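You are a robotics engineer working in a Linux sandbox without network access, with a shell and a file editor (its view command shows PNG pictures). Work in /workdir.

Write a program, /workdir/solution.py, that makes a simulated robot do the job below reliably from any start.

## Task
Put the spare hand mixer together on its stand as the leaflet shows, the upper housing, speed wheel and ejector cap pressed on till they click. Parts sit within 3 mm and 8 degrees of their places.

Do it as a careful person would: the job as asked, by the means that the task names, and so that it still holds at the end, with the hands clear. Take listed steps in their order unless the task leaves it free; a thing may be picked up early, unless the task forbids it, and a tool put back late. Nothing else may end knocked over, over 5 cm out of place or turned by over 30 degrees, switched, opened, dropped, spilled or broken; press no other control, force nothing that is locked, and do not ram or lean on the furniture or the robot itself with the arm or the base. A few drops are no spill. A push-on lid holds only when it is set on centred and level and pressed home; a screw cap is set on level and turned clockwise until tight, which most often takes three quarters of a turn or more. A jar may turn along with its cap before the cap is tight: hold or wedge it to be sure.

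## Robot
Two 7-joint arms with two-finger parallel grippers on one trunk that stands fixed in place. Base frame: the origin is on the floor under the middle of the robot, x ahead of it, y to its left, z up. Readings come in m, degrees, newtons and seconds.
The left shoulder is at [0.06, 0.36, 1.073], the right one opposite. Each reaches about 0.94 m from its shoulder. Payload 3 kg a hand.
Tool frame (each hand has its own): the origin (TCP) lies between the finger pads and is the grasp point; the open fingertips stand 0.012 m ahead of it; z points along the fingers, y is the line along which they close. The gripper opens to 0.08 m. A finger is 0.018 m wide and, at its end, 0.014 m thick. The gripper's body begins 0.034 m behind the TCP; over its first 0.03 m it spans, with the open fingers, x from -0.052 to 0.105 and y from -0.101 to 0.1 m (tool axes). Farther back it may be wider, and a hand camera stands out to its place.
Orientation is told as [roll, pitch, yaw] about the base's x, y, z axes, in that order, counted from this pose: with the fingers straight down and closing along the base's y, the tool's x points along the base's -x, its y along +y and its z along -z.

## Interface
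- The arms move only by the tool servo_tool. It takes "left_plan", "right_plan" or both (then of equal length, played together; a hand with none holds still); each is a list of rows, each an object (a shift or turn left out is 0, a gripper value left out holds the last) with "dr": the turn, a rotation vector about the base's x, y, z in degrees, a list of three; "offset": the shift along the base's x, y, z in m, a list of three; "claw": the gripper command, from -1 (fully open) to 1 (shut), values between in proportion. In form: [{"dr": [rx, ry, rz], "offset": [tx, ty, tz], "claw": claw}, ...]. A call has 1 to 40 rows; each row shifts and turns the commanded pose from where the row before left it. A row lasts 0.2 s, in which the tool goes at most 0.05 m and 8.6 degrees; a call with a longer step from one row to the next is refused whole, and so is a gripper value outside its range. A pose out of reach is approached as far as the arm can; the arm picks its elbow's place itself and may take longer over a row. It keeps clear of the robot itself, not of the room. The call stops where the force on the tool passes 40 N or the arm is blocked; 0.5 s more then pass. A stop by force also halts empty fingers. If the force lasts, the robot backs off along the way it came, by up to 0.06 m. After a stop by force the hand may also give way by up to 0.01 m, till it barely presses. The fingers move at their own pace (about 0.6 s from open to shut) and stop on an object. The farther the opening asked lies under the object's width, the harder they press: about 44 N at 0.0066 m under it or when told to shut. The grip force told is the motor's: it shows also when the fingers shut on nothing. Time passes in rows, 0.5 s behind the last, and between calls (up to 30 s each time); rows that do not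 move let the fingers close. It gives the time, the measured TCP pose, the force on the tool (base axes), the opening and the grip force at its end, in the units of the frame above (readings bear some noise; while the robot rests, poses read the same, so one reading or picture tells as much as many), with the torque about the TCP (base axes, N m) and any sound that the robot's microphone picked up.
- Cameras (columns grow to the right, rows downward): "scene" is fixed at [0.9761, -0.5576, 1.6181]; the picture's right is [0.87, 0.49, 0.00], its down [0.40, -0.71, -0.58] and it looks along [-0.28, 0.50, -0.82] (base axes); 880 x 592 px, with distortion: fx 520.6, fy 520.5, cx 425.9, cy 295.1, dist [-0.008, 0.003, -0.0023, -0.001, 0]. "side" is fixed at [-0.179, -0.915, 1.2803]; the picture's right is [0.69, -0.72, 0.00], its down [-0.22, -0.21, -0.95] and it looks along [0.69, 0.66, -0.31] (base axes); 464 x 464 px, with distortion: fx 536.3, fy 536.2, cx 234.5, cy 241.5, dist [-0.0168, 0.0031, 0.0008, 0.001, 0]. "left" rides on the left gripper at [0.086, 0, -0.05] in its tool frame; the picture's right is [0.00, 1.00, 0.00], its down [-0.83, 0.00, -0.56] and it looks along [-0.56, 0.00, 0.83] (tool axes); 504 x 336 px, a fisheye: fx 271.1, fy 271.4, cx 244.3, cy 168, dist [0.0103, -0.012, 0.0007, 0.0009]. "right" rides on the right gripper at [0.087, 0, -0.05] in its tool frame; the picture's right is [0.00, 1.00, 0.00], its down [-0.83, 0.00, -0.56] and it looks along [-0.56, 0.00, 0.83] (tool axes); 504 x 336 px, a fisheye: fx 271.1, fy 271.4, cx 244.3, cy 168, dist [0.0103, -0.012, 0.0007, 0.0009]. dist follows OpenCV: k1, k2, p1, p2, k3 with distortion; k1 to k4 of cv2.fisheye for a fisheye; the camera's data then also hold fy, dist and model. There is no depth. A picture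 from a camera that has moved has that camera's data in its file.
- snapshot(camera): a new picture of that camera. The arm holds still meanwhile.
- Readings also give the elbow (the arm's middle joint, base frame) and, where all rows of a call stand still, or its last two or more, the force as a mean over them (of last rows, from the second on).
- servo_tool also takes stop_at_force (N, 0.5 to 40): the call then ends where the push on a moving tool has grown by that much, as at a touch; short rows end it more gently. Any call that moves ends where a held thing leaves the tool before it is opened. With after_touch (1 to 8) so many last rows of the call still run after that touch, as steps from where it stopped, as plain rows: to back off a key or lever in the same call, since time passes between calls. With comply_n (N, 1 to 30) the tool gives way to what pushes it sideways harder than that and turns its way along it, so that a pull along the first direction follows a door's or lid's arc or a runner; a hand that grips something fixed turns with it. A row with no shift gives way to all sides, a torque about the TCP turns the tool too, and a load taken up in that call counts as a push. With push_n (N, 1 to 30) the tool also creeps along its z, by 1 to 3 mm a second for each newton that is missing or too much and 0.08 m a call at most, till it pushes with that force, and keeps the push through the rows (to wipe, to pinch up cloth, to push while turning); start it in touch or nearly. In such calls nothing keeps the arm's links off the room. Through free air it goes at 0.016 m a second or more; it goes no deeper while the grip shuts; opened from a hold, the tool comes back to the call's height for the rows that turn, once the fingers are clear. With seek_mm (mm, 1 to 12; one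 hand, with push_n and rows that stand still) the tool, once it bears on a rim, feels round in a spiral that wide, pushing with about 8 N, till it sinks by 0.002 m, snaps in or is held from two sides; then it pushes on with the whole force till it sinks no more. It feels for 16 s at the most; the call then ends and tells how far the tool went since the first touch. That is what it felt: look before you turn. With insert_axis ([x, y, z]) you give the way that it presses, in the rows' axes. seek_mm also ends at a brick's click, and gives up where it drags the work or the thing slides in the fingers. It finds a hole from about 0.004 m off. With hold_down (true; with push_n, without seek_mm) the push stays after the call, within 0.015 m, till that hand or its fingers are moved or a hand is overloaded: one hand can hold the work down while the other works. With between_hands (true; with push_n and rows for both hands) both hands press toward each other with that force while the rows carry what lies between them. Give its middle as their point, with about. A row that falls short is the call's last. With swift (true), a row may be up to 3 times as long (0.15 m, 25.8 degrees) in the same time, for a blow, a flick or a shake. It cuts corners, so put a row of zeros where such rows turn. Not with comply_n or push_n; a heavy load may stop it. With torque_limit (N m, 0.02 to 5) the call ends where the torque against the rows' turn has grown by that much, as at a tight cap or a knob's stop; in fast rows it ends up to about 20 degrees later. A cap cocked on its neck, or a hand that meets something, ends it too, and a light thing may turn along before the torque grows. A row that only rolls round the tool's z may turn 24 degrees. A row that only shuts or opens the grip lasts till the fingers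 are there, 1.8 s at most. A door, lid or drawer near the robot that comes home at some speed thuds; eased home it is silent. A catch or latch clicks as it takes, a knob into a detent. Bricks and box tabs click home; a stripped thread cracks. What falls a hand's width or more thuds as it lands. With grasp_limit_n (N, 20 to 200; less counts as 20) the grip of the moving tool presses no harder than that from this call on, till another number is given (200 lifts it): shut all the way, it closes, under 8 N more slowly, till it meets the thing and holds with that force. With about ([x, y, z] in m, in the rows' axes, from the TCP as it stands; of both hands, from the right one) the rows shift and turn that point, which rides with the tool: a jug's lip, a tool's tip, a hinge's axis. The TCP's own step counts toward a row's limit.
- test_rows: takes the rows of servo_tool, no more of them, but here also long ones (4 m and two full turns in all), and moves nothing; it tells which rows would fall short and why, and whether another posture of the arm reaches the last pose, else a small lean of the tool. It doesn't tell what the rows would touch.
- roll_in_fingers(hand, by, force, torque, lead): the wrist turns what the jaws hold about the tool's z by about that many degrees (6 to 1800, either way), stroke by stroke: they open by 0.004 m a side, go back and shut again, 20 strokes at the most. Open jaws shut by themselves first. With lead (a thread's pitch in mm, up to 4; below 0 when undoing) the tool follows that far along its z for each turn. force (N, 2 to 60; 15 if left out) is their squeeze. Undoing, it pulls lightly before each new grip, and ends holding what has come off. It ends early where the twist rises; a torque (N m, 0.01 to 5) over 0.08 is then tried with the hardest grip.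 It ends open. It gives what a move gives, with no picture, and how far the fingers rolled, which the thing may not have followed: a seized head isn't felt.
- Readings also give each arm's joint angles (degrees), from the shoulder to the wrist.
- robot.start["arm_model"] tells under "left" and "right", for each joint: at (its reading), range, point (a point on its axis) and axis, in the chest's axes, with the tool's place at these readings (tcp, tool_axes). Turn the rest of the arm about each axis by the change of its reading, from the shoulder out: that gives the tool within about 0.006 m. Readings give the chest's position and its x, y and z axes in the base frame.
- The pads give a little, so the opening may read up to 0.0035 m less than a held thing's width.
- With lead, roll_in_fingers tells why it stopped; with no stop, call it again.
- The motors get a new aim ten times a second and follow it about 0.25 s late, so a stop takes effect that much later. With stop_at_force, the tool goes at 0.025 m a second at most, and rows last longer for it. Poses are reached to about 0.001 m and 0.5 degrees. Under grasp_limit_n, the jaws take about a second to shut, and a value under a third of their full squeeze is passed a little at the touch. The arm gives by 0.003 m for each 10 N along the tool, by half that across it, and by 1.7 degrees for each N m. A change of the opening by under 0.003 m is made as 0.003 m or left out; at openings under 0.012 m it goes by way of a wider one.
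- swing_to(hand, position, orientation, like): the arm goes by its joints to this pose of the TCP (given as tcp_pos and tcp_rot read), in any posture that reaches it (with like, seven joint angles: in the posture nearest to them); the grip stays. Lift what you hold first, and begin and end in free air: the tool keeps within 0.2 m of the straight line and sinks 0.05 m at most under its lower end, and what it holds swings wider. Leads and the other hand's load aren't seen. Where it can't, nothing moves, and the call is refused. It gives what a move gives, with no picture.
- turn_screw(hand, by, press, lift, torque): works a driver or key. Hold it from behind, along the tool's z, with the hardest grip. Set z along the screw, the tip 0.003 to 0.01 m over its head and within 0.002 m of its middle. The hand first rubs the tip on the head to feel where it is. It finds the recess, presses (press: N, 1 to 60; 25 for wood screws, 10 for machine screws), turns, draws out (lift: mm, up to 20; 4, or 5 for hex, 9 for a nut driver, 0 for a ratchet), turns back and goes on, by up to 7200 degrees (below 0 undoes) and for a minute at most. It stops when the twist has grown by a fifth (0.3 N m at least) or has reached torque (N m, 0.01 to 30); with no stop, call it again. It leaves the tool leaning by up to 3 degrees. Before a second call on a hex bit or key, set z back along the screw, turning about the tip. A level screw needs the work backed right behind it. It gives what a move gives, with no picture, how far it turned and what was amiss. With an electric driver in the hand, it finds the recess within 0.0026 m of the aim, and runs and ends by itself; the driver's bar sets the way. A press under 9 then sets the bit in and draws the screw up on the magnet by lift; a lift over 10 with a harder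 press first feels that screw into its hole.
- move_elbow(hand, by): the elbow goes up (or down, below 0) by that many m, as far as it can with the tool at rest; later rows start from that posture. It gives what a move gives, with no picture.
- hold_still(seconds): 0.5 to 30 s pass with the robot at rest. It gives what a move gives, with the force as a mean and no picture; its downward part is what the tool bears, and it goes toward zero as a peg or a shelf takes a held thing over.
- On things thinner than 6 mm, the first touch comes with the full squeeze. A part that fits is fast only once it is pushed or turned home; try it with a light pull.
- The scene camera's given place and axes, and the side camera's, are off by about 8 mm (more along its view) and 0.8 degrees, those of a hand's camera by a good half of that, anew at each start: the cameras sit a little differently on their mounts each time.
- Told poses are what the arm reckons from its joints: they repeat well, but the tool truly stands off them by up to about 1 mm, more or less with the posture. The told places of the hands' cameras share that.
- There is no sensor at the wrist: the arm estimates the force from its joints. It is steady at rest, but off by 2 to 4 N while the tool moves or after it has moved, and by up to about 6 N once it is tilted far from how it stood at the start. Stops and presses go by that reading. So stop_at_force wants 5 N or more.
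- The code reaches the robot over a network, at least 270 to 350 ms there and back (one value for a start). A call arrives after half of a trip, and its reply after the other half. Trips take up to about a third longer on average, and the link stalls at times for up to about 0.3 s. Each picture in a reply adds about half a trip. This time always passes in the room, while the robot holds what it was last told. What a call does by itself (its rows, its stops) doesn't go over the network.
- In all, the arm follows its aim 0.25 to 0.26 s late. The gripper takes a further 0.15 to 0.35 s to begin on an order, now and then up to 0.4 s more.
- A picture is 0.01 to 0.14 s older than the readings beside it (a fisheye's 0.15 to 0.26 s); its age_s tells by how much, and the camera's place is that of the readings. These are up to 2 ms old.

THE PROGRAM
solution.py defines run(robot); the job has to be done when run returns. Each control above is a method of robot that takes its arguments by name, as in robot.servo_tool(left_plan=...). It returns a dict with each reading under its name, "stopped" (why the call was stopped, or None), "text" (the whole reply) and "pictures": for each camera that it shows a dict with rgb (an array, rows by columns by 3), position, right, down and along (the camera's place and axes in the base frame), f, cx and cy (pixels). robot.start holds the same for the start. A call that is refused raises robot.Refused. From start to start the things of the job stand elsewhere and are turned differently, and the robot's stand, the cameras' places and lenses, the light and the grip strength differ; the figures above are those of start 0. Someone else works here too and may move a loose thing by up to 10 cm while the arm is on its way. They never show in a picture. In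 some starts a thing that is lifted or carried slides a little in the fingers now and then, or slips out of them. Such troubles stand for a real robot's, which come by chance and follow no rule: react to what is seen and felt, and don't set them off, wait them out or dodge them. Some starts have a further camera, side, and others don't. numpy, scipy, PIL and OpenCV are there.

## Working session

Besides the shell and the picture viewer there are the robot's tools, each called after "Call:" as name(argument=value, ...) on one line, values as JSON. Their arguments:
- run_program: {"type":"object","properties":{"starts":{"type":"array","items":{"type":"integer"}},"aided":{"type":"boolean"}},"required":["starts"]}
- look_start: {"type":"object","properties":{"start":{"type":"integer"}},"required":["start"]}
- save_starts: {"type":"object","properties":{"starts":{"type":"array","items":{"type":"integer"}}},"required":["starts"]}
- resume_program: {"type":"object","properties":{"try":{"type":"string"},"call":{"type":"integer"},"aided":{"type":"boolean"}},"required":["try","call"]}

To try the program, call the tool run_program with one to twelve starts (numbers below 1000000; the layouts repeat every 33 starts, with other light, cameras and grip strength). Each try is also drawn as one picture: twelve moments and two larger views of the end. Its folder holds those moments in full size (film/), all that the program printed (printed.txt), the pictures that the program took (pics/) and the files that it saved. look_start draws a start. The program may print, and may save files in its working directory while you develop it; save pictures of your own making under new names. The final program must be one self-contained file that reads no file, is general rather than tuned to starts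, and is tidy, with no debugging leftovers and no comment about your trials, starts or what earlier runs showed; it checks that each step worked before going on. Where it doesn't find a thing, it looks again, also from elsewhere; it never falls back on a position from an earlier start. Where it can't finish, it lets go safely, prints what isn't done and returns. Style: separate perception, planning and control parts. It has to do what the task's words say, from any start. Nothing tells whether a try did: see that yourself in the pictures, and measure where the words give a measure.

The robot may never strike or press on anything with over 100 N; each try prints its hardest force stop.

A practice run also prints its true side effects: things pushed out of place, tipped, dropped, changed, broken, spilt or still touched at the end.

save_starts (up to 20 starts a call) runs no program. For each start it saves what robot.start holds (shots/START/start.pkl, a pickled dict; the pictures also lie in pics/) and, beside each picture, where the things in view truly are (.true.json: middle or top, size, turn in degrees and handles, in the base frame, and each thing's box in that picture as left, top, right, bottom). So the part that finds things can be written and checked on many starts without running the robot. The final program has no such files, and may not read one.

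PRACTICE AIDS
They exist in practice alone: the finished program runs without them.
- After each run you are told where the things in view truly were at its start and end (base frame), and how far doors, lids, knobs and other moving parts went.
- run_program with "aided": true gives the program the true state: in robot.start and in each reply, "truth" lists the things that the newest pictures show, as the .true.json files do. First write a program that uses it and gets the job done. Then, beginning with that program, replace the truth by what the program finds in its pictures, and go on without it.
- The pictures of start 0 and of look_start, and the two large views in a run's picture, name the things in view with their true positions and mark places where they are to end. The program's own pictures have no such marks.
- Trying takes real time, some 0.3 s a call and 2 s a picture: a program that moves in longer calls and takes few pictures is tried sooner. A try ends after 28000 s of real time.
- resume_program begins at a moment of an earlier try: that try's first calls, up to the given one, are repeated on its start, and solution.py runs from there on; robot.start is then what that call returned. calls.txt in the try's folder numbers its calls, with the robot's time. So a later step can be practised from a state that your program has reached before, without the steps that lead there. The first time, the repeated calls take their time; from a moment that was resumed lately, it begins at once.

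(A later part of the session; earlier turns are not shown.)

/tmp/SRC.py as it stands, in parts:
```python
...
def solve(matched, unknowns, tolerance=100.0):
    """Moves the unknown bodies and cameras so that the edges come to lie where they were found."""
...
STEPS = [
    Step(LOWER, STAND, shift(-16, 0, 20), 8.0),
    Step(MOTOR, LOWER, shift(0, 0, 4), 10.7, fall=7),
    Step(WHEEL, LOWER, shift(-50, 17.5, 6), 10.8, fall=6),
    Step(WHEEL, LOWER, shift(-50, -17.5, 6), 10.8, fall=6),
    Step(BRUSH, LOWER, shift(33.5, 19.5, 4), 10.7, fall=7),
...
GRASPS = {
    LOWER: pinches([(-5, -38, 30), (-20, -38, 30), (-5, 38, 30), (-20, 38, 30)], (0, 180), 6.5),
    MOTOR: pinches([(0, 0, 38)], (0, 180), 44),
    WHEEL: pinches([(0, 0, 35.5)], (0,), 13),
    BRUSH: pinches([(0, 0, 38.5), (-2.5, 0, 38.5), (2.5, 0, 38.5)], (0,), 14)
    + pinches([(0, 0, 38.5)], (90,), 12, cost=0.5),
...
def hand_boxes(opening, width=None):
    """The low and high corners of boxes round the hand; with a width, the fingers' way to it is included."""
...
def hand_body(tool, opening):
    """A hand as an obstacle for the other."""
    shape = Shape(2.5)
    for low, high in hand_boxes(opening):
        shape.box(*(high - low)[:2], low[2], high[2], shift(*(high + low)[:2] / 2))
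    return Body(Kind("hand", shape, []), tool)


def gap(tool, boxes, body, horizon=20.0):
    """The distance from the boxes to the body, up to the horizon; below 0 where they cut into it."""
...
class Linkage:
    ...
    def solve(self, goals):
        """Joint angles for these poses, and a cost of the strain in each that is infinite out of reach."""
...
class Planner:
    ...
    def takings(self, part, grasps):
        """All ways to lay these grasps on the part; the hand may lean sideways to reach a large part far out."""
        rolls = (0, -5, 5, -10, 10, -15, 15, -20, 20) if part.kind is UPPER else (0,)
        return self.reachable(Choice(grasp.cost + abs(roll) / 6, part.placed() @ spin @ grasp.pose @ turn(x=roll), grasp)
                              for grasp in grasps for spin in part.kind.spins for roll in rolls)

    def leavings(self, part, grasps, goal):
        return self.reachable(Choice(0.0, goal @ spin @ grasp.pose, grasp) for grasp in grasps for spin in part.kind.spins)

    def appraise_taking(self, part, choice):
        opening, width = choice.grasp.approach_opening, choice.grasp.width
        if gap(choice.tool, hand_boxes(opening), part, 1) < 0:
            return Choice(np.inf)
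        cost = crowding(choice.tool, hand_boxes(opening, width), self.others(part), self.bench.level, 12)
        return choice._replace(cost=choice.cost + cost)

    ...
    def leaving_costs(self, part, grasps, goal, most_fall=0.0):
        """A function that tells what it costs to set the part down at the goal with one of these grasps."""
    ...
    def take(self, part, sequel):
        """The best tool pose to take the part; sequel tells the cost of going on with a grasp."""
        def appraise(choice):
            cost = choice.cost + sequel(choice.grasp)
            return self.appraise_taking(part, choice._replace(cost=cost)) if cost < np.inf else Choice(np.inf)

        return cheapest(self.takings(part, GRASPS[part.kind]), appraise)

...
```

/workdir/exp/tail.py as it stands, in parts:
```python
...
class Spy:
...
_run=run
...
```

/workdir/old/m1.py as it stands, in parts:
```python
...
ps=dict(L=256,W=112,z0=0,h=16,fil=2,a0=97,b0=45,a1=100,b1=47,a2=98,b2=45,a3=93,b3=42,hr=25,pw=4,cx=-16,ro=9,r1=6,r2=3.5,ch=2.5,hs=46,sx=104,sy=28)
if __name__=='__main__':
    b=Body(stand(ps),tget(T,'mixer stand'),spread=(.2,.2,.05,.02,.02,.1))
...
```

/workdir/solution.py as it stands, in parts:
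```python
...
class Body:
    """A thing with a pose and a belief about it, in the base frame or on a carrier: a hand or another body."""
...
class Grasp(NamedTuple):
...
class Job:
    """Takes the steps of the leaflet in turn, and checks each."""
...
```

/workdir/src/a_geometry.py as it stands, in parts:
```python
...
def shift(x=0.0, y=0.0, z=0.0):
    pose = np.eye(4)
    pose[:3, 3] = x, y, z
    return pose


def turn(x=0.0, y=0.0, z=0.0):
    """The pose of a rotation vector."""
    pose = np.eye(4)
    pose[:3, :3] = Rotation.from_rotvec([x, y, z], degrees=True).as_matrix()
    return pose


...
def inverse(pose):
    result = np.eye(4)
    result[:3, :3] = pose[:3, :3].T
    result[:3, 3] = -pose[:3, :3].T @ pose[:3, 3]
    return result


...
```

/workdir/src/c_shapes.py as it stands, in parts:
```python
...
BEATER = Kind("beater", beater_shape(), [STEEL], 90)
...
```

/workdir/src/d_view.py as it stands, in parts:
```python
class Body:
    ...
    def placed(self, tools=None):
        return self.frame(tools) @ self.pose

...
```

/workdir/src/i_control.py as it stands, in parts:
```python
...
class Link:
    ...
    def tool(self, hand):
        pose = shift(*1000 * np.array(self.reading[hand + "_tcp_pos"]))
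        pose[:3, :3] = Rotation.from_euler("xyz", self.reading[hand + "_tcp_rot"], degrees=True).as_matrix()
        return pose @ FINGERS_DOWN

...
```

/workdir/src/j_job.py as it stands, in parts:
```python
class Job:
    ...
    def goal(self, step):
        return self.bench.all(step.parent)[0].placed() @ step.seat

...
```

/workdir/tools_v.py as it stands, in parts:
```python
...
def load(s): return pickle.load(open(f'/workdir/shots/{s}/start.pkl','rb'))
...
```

```bash
cd /workdir && cat src/i_control.py src/j_job.py exp/tail.py
```

```text
# ======================================================================================
# Control
# ======================================================================================


class Setback(Exception):
    """Something did not go as planned; the step is taken up again from what is seen."""


class Failure(Exception):
    """The job cannot go on."""


class Link:
    """The robot's latest readings, and the calls that renew them."""

    def __init__(self, robot):
        self.robot, self.reading, self.clicks = robot, robot.start, 0

    def call(self, control, **arguments):
        self.reading = getattr(self.robot, control)(**arguments)
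        heard = self.reading["text"].partition("heard:")[2].partition("\n")[0]
        self.clicks += "snap" in heard or "click" in heard
        return self.reading["stopped"]

    def tool(self, hand):
        pose = shift(*1000 * np.array(self.reading[hand + "_tcp_pos"]))
        pose[:3, :3] = Rotation.from_euler("xyz", self.reading[hand + "_tcp_rot"], degrees=True).as_matrix()
        return pose @ FINGERS_DOWN

    @property
    def tools(self):
        return {hand: self.tool(hand) for hand in ("left", "right")}


class Arm:
    """Moves one hand, and takes pictures with its camera."""

    TOUCH = 7.0     # N

    def __init__(self, link, hand, bench):
        self.link, self.hand, self.bench = link, hand, bench
        start = link.robot.start
        chest = shift(*1000 * np.array(start["chest position"]))
        chest[:3, :3] = np.transpose(start["chest axes"])
        self.planner = Planner(bench, Linkage(start["arm_model"][hand], chest))
        self.camera = Camera(start["pictures"][hand], hand, self.pose)
        self.rest = pointing(430, 430 if hand == "left" else -430, bench.level + 280)
        self.load = self.grasp = self.as_taken = None

    @property
    def pose(self):
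        return self.link.tool(self.hand)

    @property
    def opening(self):
        return 1000 * self.link.reading[self.hand + "_gripper_width"]

    @property
    def joints(self):
        return np.array(self.link.reading[self.hand + "_joint angles"])

    def look(self):
        picture = self.link.robot.snapshot(camera=self.hand)["pictures"][self.hand]
        return View(picture, self.camera, self.link.tools, self.opening)

    def servo(self, rows, **options):
        stopped = self.link.call("servo_tool", **{self.hand + "_plan": rows}, **options)
        self.check_load()
        return stopped

    def check_load(self):
        if self.load and self.opening < self.grasp.width - max(3.5, 0.3 * self.grasp.width):
            name = self.load.kind.name
            self.unload()
            raise Setback(f"the {name} has slipped out of the fingers")

    def unload(self):
        self.load.pose, self.load.carrier = self.load.placed(self.link.tools), None
        self.load = None

    def follow(self, poses, pace=40.0, opening=None, rest=0, **options):
        """Moves through the poses by at most pace mm a row, from where the tool is; tells why it stopped."""
        rows = []
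        for start, end in zip([self.pose, *poses], poses):
            step = difference(end, start)
            count = int(max(np.linalg.norm(step[:3]) / pace, np.linalg.norm(step[3:]) / 7.5)) + 1
            rows += [{"offset": list(step[:3] / count / 1000), "dr": list(step[3:] / count)} for _ in range(count)]
        rows += [{"offset": [0.0, 0.0, 0.0]} for _ in range(rest)]
        if opening is not None:
            rows[0]["claw"] = 1 - opening / 40
        for first in range(0, len(rows), 40):
            stopped = self.servo(rows[first:first + 40], **options)
            if stopped:
                return stopped
        return None

    def set_opening(self, opening):
        self.servo([{"claw": 1 - opening / 40}])

    def travel(self, goal, opening=None):
        """Goes to a pose in free air, over whatever stands in between, and comes to rest."""
        boxes = hand_boxes(max(self.opening, opening or 0))
        if self.load:
            points = apply(self.load.pose, self.load.kind.shape.cloud)
            boxes = np.concatenate([boxes, [[points.min(axis=0), points.max(axis=0)]]])
        for _ in range(2):
            if np.linalg.norm(difference(goal, self.pose)[[0, 1, 3, 4, 5]]) < 15:
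                poses = [goal]
            else:
                far = np.linalg.norm((goal - self.pose)[:2, 3]) > 80 and not self.load
                poses = self.planner.route(self.joints, self.pose, goal, boxes, self.bench.level + (115 if far else 20))
            stopped = self.follow(poses, 35, opening, rest=3)
            if stopped:
                raise Setback(f"the {self.hand} arm was stopped on its way: {stopped}")
            if np.linalg.norm(difference(goal, self.pose)) < 4:
                return
        raise Setback(f"the {self.hand} hand did not get to where it was sent")

    def settle(self, goal, pace=10.0):
        """Goes straight to a pose close by, to within the arm's fineness."""
        for _ in range(3):
            if self.follow([goal], pace, rest=2):
                raise Setback(f"the {self.hand} hand met something")
            if np.linalg.norm(difference(goal, self.pose)) < 0.8:
                break

    def feel(self, goal, pace=2.0):
        """Goes slowly toward a pose, until it touches; tells how far it has left to go."""
        way = unit(goal[:3, 3] - self.pose[:3, 3])
        self.follow([nudged(self.pose, np.r_[way * (way @ (goal - self.pose)[:3, 3]), 0, 0, 0])], pace, rest=1,
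                    stop_at_force=self.TOUCH)
        return way @ (goal - self.pose)[:3, 3]

    def lift(self, height, pace=12.0):
        if self.follow([shift(z=height) @ self.pose], pace, rest=3):
            raise Setback(f"the {self.hand} hand was held back")

    def press(self, force):
        """Pushes straight down with this force for a moment, and tells whether that made a click."""
        clicks = self.link.clicks
        self.servo([{"offset": [0.0, 0.0, 0.0]}] * 12, push_n=force, insert_axis=[0, 0, -1])
        self.servo([{"offset": [0.0, 0.0, 0.0]}] * 2)
        return self.link.clicks > clicks

    def grip(self, part, grasp):
        """Shuts the fingers on the part, which they centre and square."""
        self.set_opening(0)
        if abs(self.opening + 0.8 - grasp.width) > 2.5:
            found = self.opening
            self.set_opening(grasp.approach_opening)
            raise Setback(f"the fingers shut to {found:.1f} mm on the {part.kind.name}, not {grasp.width:.1f} mm")
        actual = inverse(self.pose) @ part.placed(self.link.tools)
        ideal = min((inverse(spin @ grasp.pose) for spin in part.kind.spins),
                    key=lambda pose: np.linalg.norm(difference(pose, actual)))
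        offset = difference(actual @ inverse(ideal), np.eye(4)) * [1, 0, 1, 0, 1, 0]
        part.pose, part.carrier = nudged(np.eye(4), offset) @ inverse(grasp.pose), self.hand
        part.height = None
        self.load, self.grasp, self.as_taken = part, grasp, part.pose

    def release(self):
        """Lets go, and backs away along the fingers."""
        self.unload()
        self.set_opening(self.grasp.release_opening)
        self.follow([self.pose @ shift(z=-45)], 12, rest=3)

    def park(self):
        if distance(self.pose, self.rest) > 20:
            self.travel(self.rest)


class Job:
    """Takes the steps of the leaflet in turn, and checks each."""

    ATTEMPTS = 2
    HOVER = 45.0

    def __init__(self, robot):
        self.link, self.bench = Link(robot), Bench()
        self.left, self.right = self.arms = [Arm(self.link, hand, self.bench) for hand in ("left", "right")]
        self.done = []

    def other(self, arm):
        return self.right if arm is self.left else self.left

    def survey(self):
        """Finds everything on the table, and the cameras' true places on the hands."""
        bench, start = self.bench, self.link.robot.start
        first = [View(start["pictures"][arm.hand], arm.camera, self.link.tools, arm.opening) for arm in self.arms]
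        for view in first:
            view.tints
            trace("mount", find_mount(view))
        views = {}
        for arm, places in ((self.left, [(600, 180, 220, 0, 0), (700, 220, 210, 0, 12)]),
                            (self.right, [(600, -380, 200, 0, 5), (560, -120, 220, 0, 12), (600, -230, 220, 0, 0)])):
            views[arm] = []
            for x, y, height, yaw, tilt in places:
                arm.travel(pointing(x, y, bench.level + height, yaw, tilt), opening=10)
                views[arm].append(arm.look())
            if arm is self.left:
                arm.park()
        anchors = [bench.discover(views[self.right][1:], STAND), bench.discover(views[self.left], BOARD)]
        if None in anchors:
            raise Failure("the stand or the drying board is not to be seen")
        bench.calibrate(first + views[self.left] + views[self.right], anchors)
        trace("level", bench.level, [arm.camera.pose[:3, 3] for arm in self.arms])
        for kind in (LOWER, LEAFLET, UPPER, MOTOR, YOKE, BRUSH, BRUSH, SWITCH, CAP, DIAL, BEATER, BEATER, WHEEL, WHEEL, SPRING):
            body = bench.discover(views[self.left if kind in (LOWER, *BOARD_WARE) else self.right], kind)
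            trace("found", kind.name, bench.dbg[:2], body)

    def loose(self, kind):
        return [body for body in self.bench.all(kind) if body not in self.done]

    def goal(self, step):
        return self.bench.all(step.parent)[0].placed() @ step.seat

    def choose(self, step, parts, arms):
        """The arm, the part and the way to take it that suit the step best."""
        options = []
        for arm in arms:
            for part in parts:
                if step.kind is BEATER:
                    sequel = lambda grasp: 0 if grasp.width > 20 else np.inf
                else:
                    sequel = arm.planner.leaving_costs(part, GRASPS[part.kind], self.goal(step), step.fall)
                options.append((arm, part, arm.planner.take(part, sequel)))
        arm, part, choice = min(options, key=lambda option: option[2].cost)
        if choice.cost == np.inf:
            raise Setback(f"no hand can take the {step.kind.name} where it is")
        return arm, part, choice

    def fetch(self, step):
        """Goes to a loose part, looks at it closely, and takes it."""
        arm, part, choice = self.choose(step, self.loose(step.kind), self.arms)
        self.other(arm).park()
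        if step.kind is UPPER:
            parent = self.bench.all(step.parent)[0]
            arm.travel(arm.planner.viewpoint(parent.centre()))
            self.bench.refit(arm.look(), parent, SETTLED)
            trace("parent", self.bench.dbg, parent)
        for _ in range(3):
            arm.travel(choice.tool @ shift(z=-self.HOVER), choice.grasp.approach_opening)
            believed = part.pose
            if not self.bench.refind(arm.look(), part):
                trace("not there", self.bench.dbg, part)
                raise Setback(f"the {part.kind.name} is not where it was")
            trace("pre", self.bench.dbg, part, difference(part.pose, believed))
            if np.linalg.norm(difference(part.pose, believed) * [1, 1, 1, 1, 1, 0.5 * bool(part.kind.period)]) < 8:
                break
            arm, part, choice = self.choose(step, [part], [arm])
        if part.kind.period == 0:
            part.pose = part.pose @ turn(z=heading(believed) - heading(part.pose))
        target = part.pose @ inverse(believed) @ choice.tool
        arm.settle(target @ shift(z=-22))
        left = arm.feel(target, 4)
        trace("at part", left, difference(arm.pose, target))
        if left > 2.5:
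            raise Setback(f"the fingers met something over the {part.kind.name}")
        arm.grip(part, choice.grasp)
        trace("gripped", arm.opening, difference(part.pose @ choice.grasp.pose, np.eye(4)))
        believed = part.pose
        self.bench.refit(arm.look(), part, SLID)
        trace("  loose", self.bench.dbg, difference(part.pose @ choice.grasp.pose, np.eye(4)), part)
        part.pose = believed
        arm.lift(45 if part.kind is BEATER else 25)
        return arm

    def hand_over(self, giver, step):
        taker, part = self.other(giver), giver.load
        giver.travel(shift(680, 30, self.bench.level + 130) @ turn(z=-105) @ inverse(part.pose))
        self.bench.refit(giver.look(), part, (1, 0.5, 1, 2, 2, 2))
        trace("  in hand", self.bench.dbg, difference(part.pose @ giver.grasp.pose, np.eye(4)), part)
        seen = Body(part.kind, part.placed(self.link.tools))
        hand = hand_body(giver.pose, giver.grasp.release_opening)
        self.bench.bodies.append(hand)
        choice = taker.planner.take(seen, taker.planner.leaving_costs(part, GRASPS[part.kind], self.goal(step)))
        trace("handover", choice.cost, choice.tool[:3, 2], choice.grasp.pose[:3, 2])
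        taker.travel(choice.tool @ shift(z=-110), 30)
        self.bench.bodies.remove(hand)
        taker.settle(choice.tool @ shift(z=-45), 15)
        believed = seen.pose
        self.bench.refit(taker.look(), seen, (2, 2, 2, 1, 1, 2))
        trace("  taker sees", self.bench.dbg, difference(seen.pose, believed), seen)
        target = seen.pose @ inverse(believed) @ choice.tool
        taker.settle(target @ shift(z=-20))
        taker.feel(target, 4)
        giver.unload()
        part.pose = seen.pose
        taker.grip(part, choice.grasp)
        giver.set_opening(giver.grasp.approach_opening)
        giver.follow([giver.pose @ shift(z=-70)], 15)
        giver.park()
        return taker

    def seat(self, arm, step):
        """Brings the held part over its place, looks, and sets it in."""
        part, parent = arm.load, self.bench.all(step.parent)[0]
        choice = arm.planner.leave(part, arm.grasp, self.goal(step), step.fall)
        if choice.cost == np.inf:
            raise Setback(f"the {part.kind.name} cannot be set in as it is held")
        spin = inverse(self.goal(step)) @ choice.tool @ inverse(arm.grasp.pose)
        if step.kind is BEATER:
            arm.travel(shift(z=step.entry + 30) @ choice.tool @ shift(z=-70))
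            self.bench.refit(arm.look(), parent, (2, 2, 0.5, 0.1, 0.1, 0.5))
            trace("parent", self.bench.dbg, parent)
            arm.follow([shift(z=step.entry + 15) @ choice.tool], 20, rest=3)
        else:
            arm.travel(shift(z=step.entry + 15) @ choice.tool)
        view = arm.look()
        self.bench.refit(view, part, SLID, arm.as_taken)
        trace("  loose", self.bench.dbg, difference(part.pose @ arm.grasp.pose, np.eye(4)), part)
        self.bench.refit(view, part, GRIPPED, arm.as_taken)
        trace("  in hand", self.bench.dbg, difference(part.pose @ arm.grasp.pose, np.eye(4)), part)
        if step.kind not in (UPPER, BEATER):
            self.bench.refit(view, parent, SETTLED)
            trace("parent", self.bench.dbg, parent)
        target = self.goal(step) @ spin @ inverse(part.pose)
        ahead = unit((target[:3, 2] - target[:3, 0]) * [1, 1, 0])
        aside = np.cross(UP, ahead)
        for forth, side in ((0, 0), (-1.5, 0), (1.5, 0), (0, 1.5), (0, -1.5), (-3, 0), (3, 0)):
            trial = shift(*forth * ahead + side * aside) @ target
            arm.settle(shift(z=step.entry + 3) @ trial)
            height = arm.feel(shift(z=-2.5) @ trial) - 2.5
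            trace("down", (forth, side), height, "planned", choice.fall, difference(arm.pose, trial), arm.link.reading[arm.hand + "_contact_force"])
            if height < (min(step.fall + 2, step.entry - 1.5) if step.fall else 3.5):
                break
            arm.follow([shift(z=step.entry + 3 - height) @ arm.pose])
        else:
            arm.lift(10)
            raise Setback(f"the {part.kind.name} stays {height:.1f} mm over its place")
        if step.clicks:
            clicked = arm.press(28)
            trace("pressed", clicked, difference(arm.pose, target), arm.link.reading[arm.hand + "_contact_force"])
        else:
            arm.follow([shift(z=0.7) @ arm.pose])
        arm.release()
        part.pose, part.carrier, part.height = step.seat @ spin, parent, step.seat[2, 3]
        view = arm.look()
        if step.kind not in (UPPER, BEATER):
            self.bench.refit(view, parent, SETTLED)
        value = self.bench.refit(view, part, (2, 2, 1, 2, 2, 3))
        trace("seated", value, difference(part.pose, step.seat @ spin), part)
        part.pose = part.resting_pose()
        self.done.append(part)

    def install(self, step):
        for _ in range(self.ATTEMPTS):
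            try:
                arm = next((arm for arm in self.arms if arm.load), None) or self.fetch(step)
                if step.kind is BEATER and arm.grasp.width > 20:
                    arm = self.hand_over(arm, step)
                return self.seat(arm, step)
            except Setback as setback:
                print(f"{step.kind.name}: {setback}")
                rescue(self, step)
        raise Failure(f"the {step.kind.name} could not be put in place")

    def run(self):
        self.survey()
        for step in STEPS:
            trace("==", step.kind.name, self.link.reading["clock"])
            self.install(step)
        for arm in self.arms:
            arm.park()


def run(robot):
    try:
        Job(robot).run()
    except Failure as failure:
        print(f"Not finished: {failure}.")


# ---- development only ----
import pickle
np.set_printoptions(suppress=True,precision=1,linewidth=220)
KIND={'mixer stand':STAND,'drying board':BOARD,'lower mixer housing':LOWER,'upper mixer housing':UPPER,'mixer motor':MOTOR,'worm wheel':WHEEL,'brush holder':BRUSH,'speed switch':SWITCH,'ejector yoke':YOKE,'ejector spring':SPRING,'ejector cap':CAP,'speed wheel':DIAL,'spare beater':BEATER}
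class Spy:
    now=None
    def __init__(s,robot):
        s.robot=robot;s.start=robot.start;s.Refused=robot.Refused;s.n=0;s.truth={};s.last=robot.start;s.f=open('log.pkl','wb');s.note('start',{},robot.start);Spy.now=s
    def note(s,name,k,r):
        pickle.dump((name,k,dict(r)),s.f);s.f.flush()
        new={}
        for t in r.get('truth') or []: new.setdefault(t['name'],[]).append(t)
        s.truth.update(new)
        if 'left_tcp_pos' in r: s.last=r
        if name!='start':
            t=r['text']
            if r.get('stopped') and 'as was asked' not in r['stopped']: print(f'    [{s.n}] STOP',r['stopped'][:160])
            for l in t.split('\n'):
                if l.startswith('heard') or 'out of reach' in l or 'short' in l: print(f'    [{s.n}]',l[:160])
    def __getattr__(s,name):
        def call(**k):
            r=getattr(s.robot,name)(**k);s.n+=1;s.note(name,k,r);return r
        return call
def trace(*a):
    out=[];spy=Spy.now
    for x in a:
        if isinstance(x,Body):
            L=Link.__new__(Link);L.reading=spy.last;T=L.tools;c=x.centre(T);P=x.placed(T)
            ts=[t for n,l in spy.truth.items() if KIND.get(n) is x.kind for t in l]
            if ts:
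                t=min(ts,key=lambda t:np.linalg.norm(1000*np.array(t['centre'])-c))
                out.append(f"err{(c-1000*np.array(t['centre']))} yaw{wrap(heading(P)-t['yaw'],x.kind.period) if x.kind.period else 0:.0f} lean{lean(P):.0f}/{t.get('tilt')}")
            else: out.append(f'at{c} yaw{heading(P):.0f} lean{lean(P):.0f}')
        elif isinstance(x,(float,np.floating)): out.append(f'{x:.2f}')
        elif isinstance(x,list) and x and isinstance(x[0],(float,np.floating)): out.append(str([round(float(v),2) for v in x]))
        else: out.append(str(x))
    print(f'[{spy.n}]',*out,flush=True)
def rescue(job,step):
    for arm in job.arms: arm.look() if distance(arm.pose,arm.rest)>30 else 0
    Spy.now.snapshot(camera='scene')
    print('   truth',[(t['centre'],t['yaw'],t['tilt']) for n,l in Spy.now.truth.items() if KIND.get(n) is step.kind for t in l],'tcp',[a.pose[:3,3] for a in job.arms])
    if not any(a.load for a in job.arms): raise Failure('rescue')
_run=run
def run(robot): _run(Spy(robot))
```

```bash
cd /workdir && cat dev.py && ls runs && tail -40 runs/014_start0/printed.txt && ls runs/014_start0 && cat p1.py
```

```text
"""development helpers"""
import glob,types,sys,pickle,json,cv2,time,numpy as np
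from tools_v import *
np.set_printoptions(suppress=True,precision=2,linewidth=200)
def source(): return ''.join(open(f).read() for f in sorted(glob.glob('/workdir/src/*.py')))
open('/tmp/SRC.py','w').write(source())
exec(compile(source(),'/tmp/SRC.py','exec'),globals())
KIND={'mixer stand':STAND,'drying board':BOARD,'lower mixer housing':LOWER,'upper mixer housing':UPPER,'mixer motor':MOTOR,'worm wheel':WHEEL,'brush holder':BRUSH,'speed switch':SWITCH,'ejector yoke':YOKE,'ejector spring':SPRING,'ejector cap':CAP,'speed wheel':DIAL,'spare beater':BEATER,'leaflet':LEAFLET}
def tpose(t): return shift(t['centre'][0]*1000,t['centre'][1]*1000,t['foot_top_z'][0]*1000)@turn(z=t['yaw'])@shift(3*(t['name']=='mixer motor'))
def tb(t): b=Body(KIND[t['name']],tpose(t));b.tilt=t.get('tilt',0);return b
def tbs(T): return [tb(t) for t in T or [] if t['name'] in KIND]
def rd_pose(r,h):
    T=shift(*np.array(r[h+'_tcp_pos'])*1000);T[:3,:3]=Rotation.from_euler('xyz',r[h+'_tcp_rot'],degrees=True).as_matrix()@np.diag([-1,1,-1]);return T
def rd_tools(r): return {h:rd_pose(r,h) for h in('left','right')}
def start_view(s,h):
    S=load(s) if isinstance(s,int) else s;p=S['pictures'][h]
    if h in('scene','side'): return View(p,Camera(p),rd_tools(S))
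    v=View(p,Camera(p,h,rd_pose(S,h)),rd_tools(S),80);find_mount(v);v.tints;return v
def run_views(run,s):
    C={h:start_view(s,h).camera for h in('left','right','scene')};V=[]
    for p in pics(run):
        h=p['cam'];v=View(p,C[h],rd_tools(p['read']),p['read'].get(h+'_gripper_width',0)*1000);v.truth=tbs(p['truth']);v.tag=p.get('tag');V.append(v)
    return V
def overlay(v,bodies,k=3,others=(),pad=12,flip=True):
    im=up(bright(v.smooth,0.8),k).copy();allp=[]
    for b in bodies:
        e=Edges(v,b,list(others)+list(bodies)).match(2);allp.append(e.pixels)
        for p,f,t in zip(e.pixels,e.found,e.trust):
            c=(0,255,0) if abs(f)<0.7 and t>.3 else (255,0,0) if t>.3 else (0,0,255)
            cv2.circle(im,tuple(np.round(((p+.5)*k-.5)*4).astype(int)),3 if k<2.5 else 4,c,-1,cv2.LINE_AA,2)
    a=np.concatenate(allp) if allp else []
    if len(a) and pad is not None:
        lo=np.maximum(a.min(0)-pad,0)*k;hi=(a.max(0)+pad)*k
        im=im[int(lo[1]):int(hi[1]),int(lo[0]):int(hi[0])]
    return np.ascontiguousarray(im[::-1,::-1]) if flip and v.camera.carrier else im
def mosaic(ims,name,W=1600):
    rows=[[]];w=0
    for i in ims:
        if i.shape[1]>W: i=cv2.resize(i,None,fx=W/i.shape[1]-1e-3,fy=W/i.shape[1]-1e-3,interpolation=cv2.INTER_AREA)
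        if w+i.shape[1]>W: rows.append([]);w=0
        rows[-1].append(i);w+=i.shape[1]
    out=[]
    for r in rows:
        if not r: continue
        h=max(i.shape[0] for i in r);a=np.zeros((h,W,3),np.uint8);x=0
        for i in r: a[:i.shape[0],x:x+i.shape[1]]=i;x+=i.shape[1]
        out.append(a)
    save(name,np.vstack(out))
def perr(b,T):
    c=[t for t in T if t.kind is b.kind]
    if not c: return np.full(3,np.nan)
    t=min(c,key=lambda t:distance(t.pose,b.pose));d=difference(b.pose,t.pose);return np.r_[d[:2],wrap(heading(b.pose)-heading(t.pose),b.kind.period) if b.kind.period else 0]
003_start4
004_start0
005_start4
006_start15
007_start22
008_start0
009_start0
010_start0
011_start0
012_start1
012_start11
012_start13
012_start17
012_start2
012_start20
012_start25
012_start28
012_start29
012_start3
012_start5
012_start8
013_start0
014_start0
014_start25
014_start5
[196] pressed True [ 0.3  1.1  0.8  0.2 -1.  -0.1] [-9.6, -4.2, 28.9]
[199] seated 0.86 [-0.1 -0.2  0.7  0.6 -0.7  0.1] err[ 1.7 -0.6  0.3] yaw0 lean1/0
[199] == speed wheel 491.10
[201] pre [0.76] err[ 1.1 -0.2 -0.2] yaw0 lean0/0 [ 0.2  0.5 -0.  -0.   0.  -2. ]
[203] at part -0.21 [-0.5 -0.  -0.2 -0.1 -0.1 -0. ]
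[204] gripped 19.80 [-0.5  0.  -0.1  0.   0.1  0. ]
[205]   loose [0.76] [-0.1 -0.  -0.6 -0.  -0.5  0. ] err[ 0.8 -0.2  0.2] yaw0 lean1/0
[208]   loose [0.79] [-0.2 -0.  -0.6 -0.  -0.2 -0. ] err[1.  0.4 0. ] yaw0 lean0/0
[208]   in hand [0.75] [-0.7 -0.  -0.3 -0.   0.  -0. ] err[ 1.3  0.7 -0.3] yaw0 lean0/0
[208] parent [0.58] err[ 1.3 -0.1 -0.9] yaw0 lean0/0
[212] down (0, 0) 1.98 planned 0.00 [ 0.4  0.3  2.   0.1 -0.4 -0.3] [0.1, 0.8, 2.4]
    [213] heard: snap
[214] pressed True [ 1.4  0.9  0.4  0.3 -0.9 -0.3] [-8.8, -3.6, 28.2]
[217] seated 0.89 [-0.1 -0.1  0.4  0.2  0.2 -0. ] err[ 0.8  0.2 -0.2] yaw0 lean0/0
[217] == beater 530.60
[220] pre [0.69] err[ 2.3  0.  -0.2] yaw0 lean0/2 [ 1.7  1.3 -0.   0.6 -0.2  0.1]
[223] at part -0.31 [ 0.3 -0.  -0.2 -0.2  0.2 -0.3]
[224] gripped 43.80 [ 0.4  0.  -0.3  0.  -0.2  0. ]
[225]   loose [0.76] [ 1.7  0.  -1.9  0.4 -2.1  0.4] err[1.6 0.3 0.2] yaw-0 lean2/2
[228]   in hand [0.71] [ 2.  -0.  -0.7  0.3  0.   0.2] err[ 0.1 -0.9 -0.7] yaw-0 lean0/2
Traceback (most recent call last):
  File "solution.py", line 1627, in run
    def run(robot): _run(Spy(robot))
                    ~~~~^^^^^^^^^^^^
  File "solution.py", line 1579, in run
    Job(robot).run()
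    ~~~~~~~~~~~~~~^^
  File "solution.py", line 1572, in run
    self.install(step)
    ~~~~~~~~~~~~^^^^^^
  File "solution.py", line 1561, in install
    arm = self.hand_over(arm, step)
  File "solution.py", line 1487, in hand_over
    trace("handover", choice.cost, choice.tool[:3, 2], choice.grasp.pose[:3, 2])
                                   ~~~~~~~~~~~^^^^^^^
TypeError: 'NoneType' object is not subscriptable
calls.txt
film
film.png
log.pkl
pics
printed.txt
solution.py
from dev import *
def chest(S):
    c=shift(*1000*np.array(S['chest position']));c[:3,:3]=np.transpose(S['chest axes']);return c
def desc(T):
    t=T@FINGERS_DOWN;return f"yaw{np.degrees(np.arctan2(-T[0,1],T[1,1])):.0f} lean{lean(t):.0f}"
for s in map(int,sys.argv[1:]):
    S=load(s);B=Bench();B.bodies=tbs(truth(s))
    if not B.all(STAND): B.bodies.append(Body(STAND,shift(764,-106,740)@turn(z=-90)))
    if not B.all(BOARD): continue
    P={h:Planner(B,Linkage(S['arm_model'][h],chest(S))) for h in('left','right')};done=[];out=[]
    for st in STEPS[:12]:
        t=time.time();part=[b for b in B.all(st.kind) if b not in done]
        if not part: continue
        part=part[0];par=B.all(st.parent)[0];goal=par.placed()@st.seat
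        res={h:p.take(part,p.leaving_costs(part,GRASPS[st.kind],goal,st.fall)) for h,p in P.items()}
        h=min(res,key=lambda h:res[h].cost);c=res[h]
        if c.cost<np.inf:
            l=P[h].leave(part,c.grasp,goal,st.fall);q=P[h].linkage.solve([c.tool,l.tool])[0]
            out.append(f"{st.kind.name[-7:]} {h[0]} {c.cost:.1f} g{c.grasp.pose[:3,3]} {desc(c.tool)} q4,7={q[0,[3,6]].round()} -> {l.cost:.1f} {desc(l.tool)} {q[1,[3,6]].round()} fall{l.fall:.0f} t{time.time()-t:.1f}")
        else: out.append(st.kind.name+' NONE')
        part.pose,part.carrier=st.seat,par;done.append(part)
    print(s);print('\n'.join(out))
```

```bash
cd /workdir && cat > replay.py <<'EOF'
"""replay a logged run offline with its own solution.py; returns (namespace, job) at call n"""
import pickle,sys,io,contextlib,os,numpy as np
class Stop(BaseException): pass
def log(run):
    f=open(f'/workdir/runs/{run}/log.pkl','rb');L=[]
    while True:
        try: L.append(pickle.load(f))
        except EOFError: return L
class Fake:
    class Refused(Exception): pass
    def __init__(s,L,n): s.L=L;s.start=L[0][2];s.i=0;s.n=n
    def __getattr__(s,name):
        def call(**k):
            if s.i>=min(s.n,len(s.L)-1): raise Stop
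            s.i+=1;assert s.L[s.i][0]==name,(s.i,name,s.L[s.i][0]);return s.L[s.i][2]
        return call
def replay(run,n=10**6,quiet=True,src=None):
    ns={'__name__':'sol'};src=src or f'/workdir/runs/{run}/solution.py';exec(compile(open(src).read(),src,'exec'),ns)
    jobs=[];init=ns['Job'].__init__
    def hook(s,*a): jobs.append(s);init(s,*a)
    ns['Job'].__init__=hook;cwd=os.getcwd();os.chdir('/tmp')
    ns['open']=lambda name,mode='r':open('/dev/null' if 'w' in mode else name,mode)
    try:
        with contextlib.redirect_stdout(io.StringIO() if quiet else sys.stdout): ns['run'](Fake(log(run),n))
    except Stop: pass
    except Exception as e: print('replay ended by',repr(e))
    os.chdir(cwd);return ns,jobs[0]
def export(ns,job):
    B=job.bench.bodies;B=[b for b in B if b.kind.name!='hand']
    st=dict(level=job.bench.level,start={k:v for k,v in job.link.robot.start.items()},
      bodies=[(b.kind.name,b.pose,B.index(b.carrier) if b.carrier in B else b.carrier,b.height) for b in B],done=[B.index(b) for b in job.done],
      arms=[dict(told=a.camera.told,pose=a.camera.pose,tint=a.camera.table_tint,load=B.index(a.load) if a.load else None,grasp=tuple(a.grasp) if a.grasp else None,as_taken=a.as_taken) for a in job.arms])
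    return st
if __name__=='__main__':
    run,n=sys.argv[1],int(sys.argv[2]);ns,job=replay(run,n);os.makedirs('/workdir/states',exist_ok=True)
    pickle.dump(export(ns,job),open(f'/workdir/states/{run}_{n}.pkl','wb'));print('saved',len(job.done),[a.load and a.load.kind.name for a in job.arms])
EOF
cat >> dev.py <<'EOF'
def restore(job,st):
    K={k.name:k for k in globals().values() if isinstance(k,Kind)}
    B=[Body(K[n],p) for n,p,c,h in st['bodies']]
    for b,(n,p,c,h) in zip(B,st['bodies']): b.carrier=B[c] if isinstance(c,int) else c;b.height=h
    job.bench.bodies=B;job.bench.level=st['level'];job.done=[B[i] for i in st['done']]
    for a,d in zip(job.arms,st['arms']):
        a.camera.told,a.camera.pose,a.camera.table_tint=d['told'],d['pose'],d['tint'];a.load=None if d['load'] is None else B[d['load']];a.grasp=d['grasp'] and Grasp(*d['grasp']);a.as_taken=d['as_taken']
def state_job(name):
    import replay
    st=pickle.load(open(f'/workdir/states/{name}.pkl','rb'));run,n=name.rsplit('_',1);L=replay.log(run)
    job=Job(types.SimpleNamespace(start=st['start']));restore(job,st)
    job.link.reading=[r for _,_,r in L[:int(n)+1] if 'left_tcp_pos' in r][-1];job.L=L
    return job
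EOF
export OMP_NUM_THREADS=1 OPENBLAS_NUM_THREADS=1; time (python replay.py 014_start0 228 & python replay.py 014_start0 217; wait); sed -n 215,232p runs/014_start0/calls.txt | cut -c1-150
```

```text
saved 12 [None, None]
replay ended by TypeError("'NoneType' object is not subscriptable")
saved 12 ['beater', None]
215 528.4 s servo_tool
216 530.6 s servo_tool
217 531.0 s snapshot
218 538.9 s servo_tool
219 547.0 s servo_tool
220 547.4 s snapshot
221 549.5 s servo_tool
222 550.9 s servo_tool
223 553.2 s servo_tool
224 555.2 s servo_tool
225 555.7 s snapshot
226 558.1 s servo_tool
227 567.0 s servo_tool
228 567.4 s snapshot
real	1m10.024s
user	2m12.203s
sys	0m1.157s
```

```bash
cd /workdir && cat > t1.py <<'EOF'
from dev import *
job=state_job('014_start0_228');giver,taker=job.left,job.right;part=giver.load;step=STEPS[12]
print(giver.pose,giver.grasp.pose,giver.joints)
seen=Body(part.kind,part.placed(job.link.tools));hand=hand_body(giver.pose,giver.grasp.release_opening)
P=taker.planner
G=GRASPS[BEATER]
lc=P.leaving_costs(part,G,job.goal(step))
print([round(lc(g),1) for g in G])
L=P.leavings(part,G,job.goal(step));print(len(L),[(round(c.cost,1),c.tool[:3,2].round(2)) for c in L if c.grasp.width<10])
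T=P.takings(seen,G);print(len(T),[(round(c.cost,1),c.tool[:3,2].round(2)) for c in T if c.grasp.width<10])
job.bench.bodies.append(hand)
print([round(P.appraise_taking(seen,c).cost,1) for c in T if c.grasp.width<10])
EOF
python t1.py
```

```text
[[  0.19   0.97  -0.17 680.6 ]
 [  0.72  -0.26  -0.65  29.3 ]
 [ -0.67   0.    -0.74 982.3 ]
 [  0.     0.     0.     1.  ]] [[ -0.74   0.     0.67   0.  ]
 [  0.     1.     0.     0.  ]
 [ -0.67   0.    -0.74 112.  ]
 [  0.     0.     0.     1.  ]] [-20.5  43.6  50.8  93.8  12.4  51.7 -92.5]
[np.float64(0.0), np.float64(0.0), np.float64(0.0), np.float64(0.0), np.float64(0.0), np.float64(0.3), np.float64(3.1), np.float64(1.6), np.float64(1.2), np.float64(0.1), inf, inf, inf, np.float64(1.3), inf, inf, inf, inf, inf, inf, inf, inf]
20 [(np.float64(3.1), array([0., 1., 0.])), (np.float64(1.6), array([ 0.  ,  1.  , -0.09])), (np.float64(0.5), array([0.18, 0.98, 0.  ])), (np.float64(0.1), array([ 0.18,  0.98, -0.09])), (np.float64(1.0), array([0.35, 0.94, 0.  ])), (np.float64(0.3), array([ 0.34,  0.93, -0.09])), (np.float64(7.1), array([ 0.34, -0.94, -0.  ])), (np.float64(4.1), array([ 0.34, -0.94, -0.09])), (np.float64(0.8), array([ 0.5 , -0.87, -0.  ])), (np.float64(0.2), array([ 0.49, -0.86, -0.09])), (np.float64(1.2), array([ 0.7 , -0.71, -0.  ])), (np.float64(0.5), array([ 0.7 , -0.71, -0.09]))]
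28 [(np.float64(4.4), array([ 0.26,  0.96, -0.  ])), (np.float64(0.0), array([ 0.96, -0.26,  0.  ])), (np.float64(2.0), array([ 0.26,  0.96, -0.09])), (np.float64(0.0), array([ 0.96, -0.26, -0.09])), (np.float64(0.0), array([ 0.9 , -0.43,  0.  ])), (np.float64(0.0), array([ 0.9 , -0.43, -0.09])), (np.float64(0.0), array([ 0.09,  1.  , -0.  ])), (np.float64(0.0), array([ 0.09,  0.99, -0.09])), (np.float64(0.0), array([ 0.82, -0.58,  0.  ])), (np.float64(0.0), array([ 0.81, -0.58, -0.09])), (np.float64(0.0), array([-0.08,  1.  , -0.  ])), (np.float64(0.0), array([-0.08,  0.99, -0.09])), (np.float64(0.0), array([ 0.7 , -0.71,  0.  ])), (np.float64(0.0), array([ 0.7 , -0.71, -0.09])), (np.float64(0.0), array([-0.25,  0.97, -0.  ])), (np.float64(0.0), array([-0.25,  0.96, -0.09])), (np.float64(1.0), array([-0.5 ,  0.87, -0.  ])), (np.float64(4.3), array([ 0.5 , -0.87,  0.  ])), (np.float64(0.7), array([-0.49,  0.87, -0.09])), (np.float64(3.2), array([ 0.49, -0.87, -0.08]))]
[np.float64(inf), np.float64(inf), np.float64(inf), np.float64(inf), np.float64(inf), np.float64(inf), np.float64(inf), np.float64(inf), np.float64(inf), np.float64(inf), np.float64(inf), np.float64(inf), np.float64(inf), np.float64(inf), np.float64(inf), np.float64(inf), np.float64(inf), np.float64(inf), np.float64(inf), np.float64(inf)]
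```

```bash
cd /workdir && cat > t1.py <<'EOF'
from dev import *
job=state_job('014_start0_228');giver,taker=job.left,job.right;part=giver.load;step=STEPS[12]
P=taker.planner
G=GRASPS[BEATER]
lc=P.leaving_costs(part,G,job.goal(step))
for x,y,z in [(680,30,160),(680,30,190),(640,30,130),(640,60,160),(640,100,130),(660,100,160),(620,60,100),(700,100,190)]:
  for az in (-105,-120,-135):
    place=shift(x,y,740+z)@turn(z=az);tool=place@inverse(part.pose)
    seen=Body(part.kind,place);hand=hand_body(tool,giver.grasp.release_opening);job.bench.bodies.append(hand)
    c=P.take(seen,lc);job.bench.bodies.remove(hand)
    q,s=giver.planner.linkage.solve([tool,tool@shift(z=-70)])
    if c.cost<np.inf:
        q2,s2=P.linkage.solve([c.tool,c.tool@shift(z=-110)])
        print(x,y,z,az,'giver',s,'taker',round(c.cost,1),c.tool[:3,2],s2,q2[0].round(),round(gap(c.tool,hand_boxes(21),hand,50),1))
    else: print(x,y,z,az,'giver',s,'none')
EOF
python t1.py
```

```text
680 30 160 -105 giver [0. 0.] taker 1.6 [ 0.26  0.96 -0.09] [0.02 0.  ] [-33.  75.  76. 104.  67.  14.  33.] 11.9
680 30 160 -120 giver [0. 0.] none
680 30 160 -135 giver [0.4 inf] none
680 30 190 -105 giver [0. 0.] taker 1.6 [ 0.26  0.96 -0.09] [0. 0.] [-32.  65.  72. 104.  78.  20.  32.] 11.9
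680 30 190 -120 giver [0.   0.12] none
680 30 190 -135 giver [0.77  inf] none
640 30 130 -105 giver [0. 0.] none
640 30 130 -120 giver [0. 0.] none
640 30 130 -135 giver [0.   0.03] none
640 60 160 -105 giver [0. 0.] none
640 60 160 -120 giver [0. 0.] none
640 60 160 -135 giver [0.   0.04] none
640 100 130 -105 giver [0. 0.] none
640 100 130 -120 giver [0. 0.] none
640 100 130 -135 giver [0. 0.] none
660 100 160 -105 giver [0. 0.] none
660 100 160 -120 giver [0. 0.] none
660 100 160 -135 giver [0.   0.57] none
620 60 100 -105 giver [0. 0.] none
620 60 100 -120 giver [0. 0.] none
620 60 100 -135 giver [0. 0.] none
700 100 190 -105 giver [0. 0.] taker 2.1 [ 0.26  0.96 -0.09] [0.44 0.  ] [-23.  79.  80.  94.  56.   8.  44.] 11.9
700 100 190 -120 giver [0.   0.53] none
700 100 190 -135 giver [1.14  inf] none
```

```bash
cd /workdir && sed -i 's/for az in (-105,-120,-135)/for az in (-100,-90,-80)/; s/for x,y,z in .*/for x,y,z in [(680,30,170),(640,30,150),(640,60,160),(660,100,160),(700,100,170),(720,60,180)]:/' t1.py && python t1.py
```

```text
680 30 170 -100 giver [0. 0.] taker 1.6 [ 0.17  0.98 -0.09] [0. 0.] [-27.  60.  63. 102.  76.  31.  36.] 11.9
680 30 170 -90 giver [0. 0.] taker 0.9 [ 0.17  0.98 -0.09] [0. 0.] [-27.  60.  63. 102.  76.  31.  36.] 6.9
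680 30 170 -80 giver [0. 0.] taker 0.9 [-0.    1.   -0.09] [0. 0.] [-18.  53.  49.  97.  72.  49.  45.] 6.9
640 30 150 -100 giver [0. 0.] taker 1.6 [ 0.17  0.98 -0.09] [0. 0.] [-32.  64.  69. 109.  78.  25.  29.] 11.9
640 30 150 -90 giver [0. 0.] taker 0.9 [ 0.17  0.98 -0.09] [0. 0.] [-32.  64.  69. 109.  78.  25.  29.] 6.9
640 30 150 -80 giver [0. 0.] taker 0.9 [-0.    1.   -0.09] [0. 0.] [-22.  52.  52. 105.  76.  46.  38.] 6.9
640 60 160 -100 giver [0. 0.] taker 1.6 [ 0.17  0.98 -0.09] [0. 0.] [-30.  69.  73. 107.  74.  19.  30.] 11.9
640 60 160 -90 giver [0. 0.] taker 0.9 [ 0.17  0.98 -0.09] [0. 0.] [-30.  69.  73. 107.  74.  19.  30.] 6.9
640 60 160 -80 giver [0. 0.] taker 0.9 [-0.    1.   -0.09] [0. 0.] [-20.  53.  54. 102.  76.  43.  39.] 6.9
660 100 160 -100 giver [0. 0.] taker 1.7 [ 0.17  0.98 -0.09] [0.13 0.  ] [-25.  77.  76.  99.  62.  14.  37.] 11.9
660 100 160 -90 giver [0. 0.] taker 1.0 [ 0.17  0.98 -0.09] [0.13 0.  ] [-25.  77.  76.  99.  62.  14.  37.] 6.9
660 100 160 -80 giver [0. 0.] taker 0.9 [-0.    1.   -0.09] [0. 0.] [-15.  60.  56.  94.  70.  38.  43.] 6.9
700 100 170 -100 giver [0. 0.] taker 1.6 [ 0.17  0.98 -0.09] [0. 0.] [-19.  71.  69.  91.  63.  21.  43.] 11.9
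700 100 170 -90 giver [0. 0.] taker 0.9 [ 0.17  0.98 -0.09] [0. 0.] [-19.  71.  69.  91.  63.  21.  43.] 6.9
700 100 170 -80 giver [0. 0.] taker 0.9 [-0.    1.   -0.09] [0. 0.] [-11.  61.  52.  85.  66.  42.  50.] 6.9
720 60 180 -100 giver [0. 0.] taker 1.6 [ 0.17  0.98 -0.09] [0. 0.] [-20.  64.  62.  91.  68.  30.  45.] 11.9
720 60 180 -90 giver [0. 0.] taker 0.9 [ 0.17  0.98 -0.09] [0. 0.] [-20.  64.  62.  91.  68.  30.  45.] 6.9
720 60 180 -80 giver [0. 0.] taker 0.9 [-0.    1.   -0.09] [0. 0.] [-13.  58.  48.  84.  66.  47.  52.] 6.9
```

```bash
cd /workdir && python - <<'EOF'
import re
p='src/j_job.py';s=open(p).read()
s=s.replace("shift(680, 30, self.bench.level + 130) @ turn(z=-105)","shift(690, 40, self.bench.level + 170) @ turn(z=-86)")
s=s.replace("""        self.survey()
        for step in STEPS:""","""        self.survey()
        for step in STEPS[len(self.done):]:""")
open(p,'w').write(s)
p='exp/tail.py';s=open(p).read()
s=s.replace("def run(robot): _run(Spy(robot))","""def restore(job,st):
    K={k.name:k for k in globals().values() if isinstance(k,Kind)}
    B=[Body(K[n],p) for n,p,c,h in st['bodies']]
    for b,(n,p,c,h) in zip(B,st['bodies']): b.carrier=B[c] if isinstance(c,int) else c;b.height=h
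    job.bench.bodies[:]=B;job.bench.level=st['level'];job.done=[B[i] for i in st['done']]
    for a,d in zip(job.arms,st['arms']):
        a.camera.told,a.camera.pose,a.camera.table_tint=d['told'],d['pose'],d['tint'];a.load=None if d['load'] is None else B[d['load']];a.grasp=d['grasp'] and Grasp(*d['grasp']);a.as_taken=d['as_taken']
def run(robot):
    spy=Spy(robot)
    if RESUME:
        st=pickle.load(open(f'/workdir/states/{RESUME}.pkl','rb'));spy.start=st['start'];spy.last=st['reading']
        def survey(job): restore(job,st);job.link.reading=st['reading']
        Job.survey=survey
    _run(spy)""")
open(p,'w').write(s)
p='replay.py';s=open(p).read()
s=s.replace("st=dict(level=job.bench.level,","st=dict(level=job.bench.level,reading=dict(job.link.reading),")
s=s.replace("('/dev/null' if 'w' in mode else name,mode)","('/dev/null' if 'w' in mode else name,mode)")
open(p,'w').write(s)
EOF
cat > mk <<'EOF'
#!/bin/bash
cd /workdir; (cat src/*.py exp/tail.py; echo "RESUME='$1'") > solution.py; python -m py_compile solution.py
EOF
python - <<'EOF'
import pickle,sys
sys.path.insert(0,'/workdir')
import replay
L=replay.log('014_start0')
for n in (217,228):
    p=f'/workdir/states/014_start0_{n}.pkl';st=pickle.load(open(p,'rb'));st['reading']=dict([r for _,_,r in L[:n+1] if 'left_tcp_pos' in r][-1]);pickle.dump(st,open(p,'wb'))
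EOF
./mk 014_start0_228
```

```text
(no output)
```

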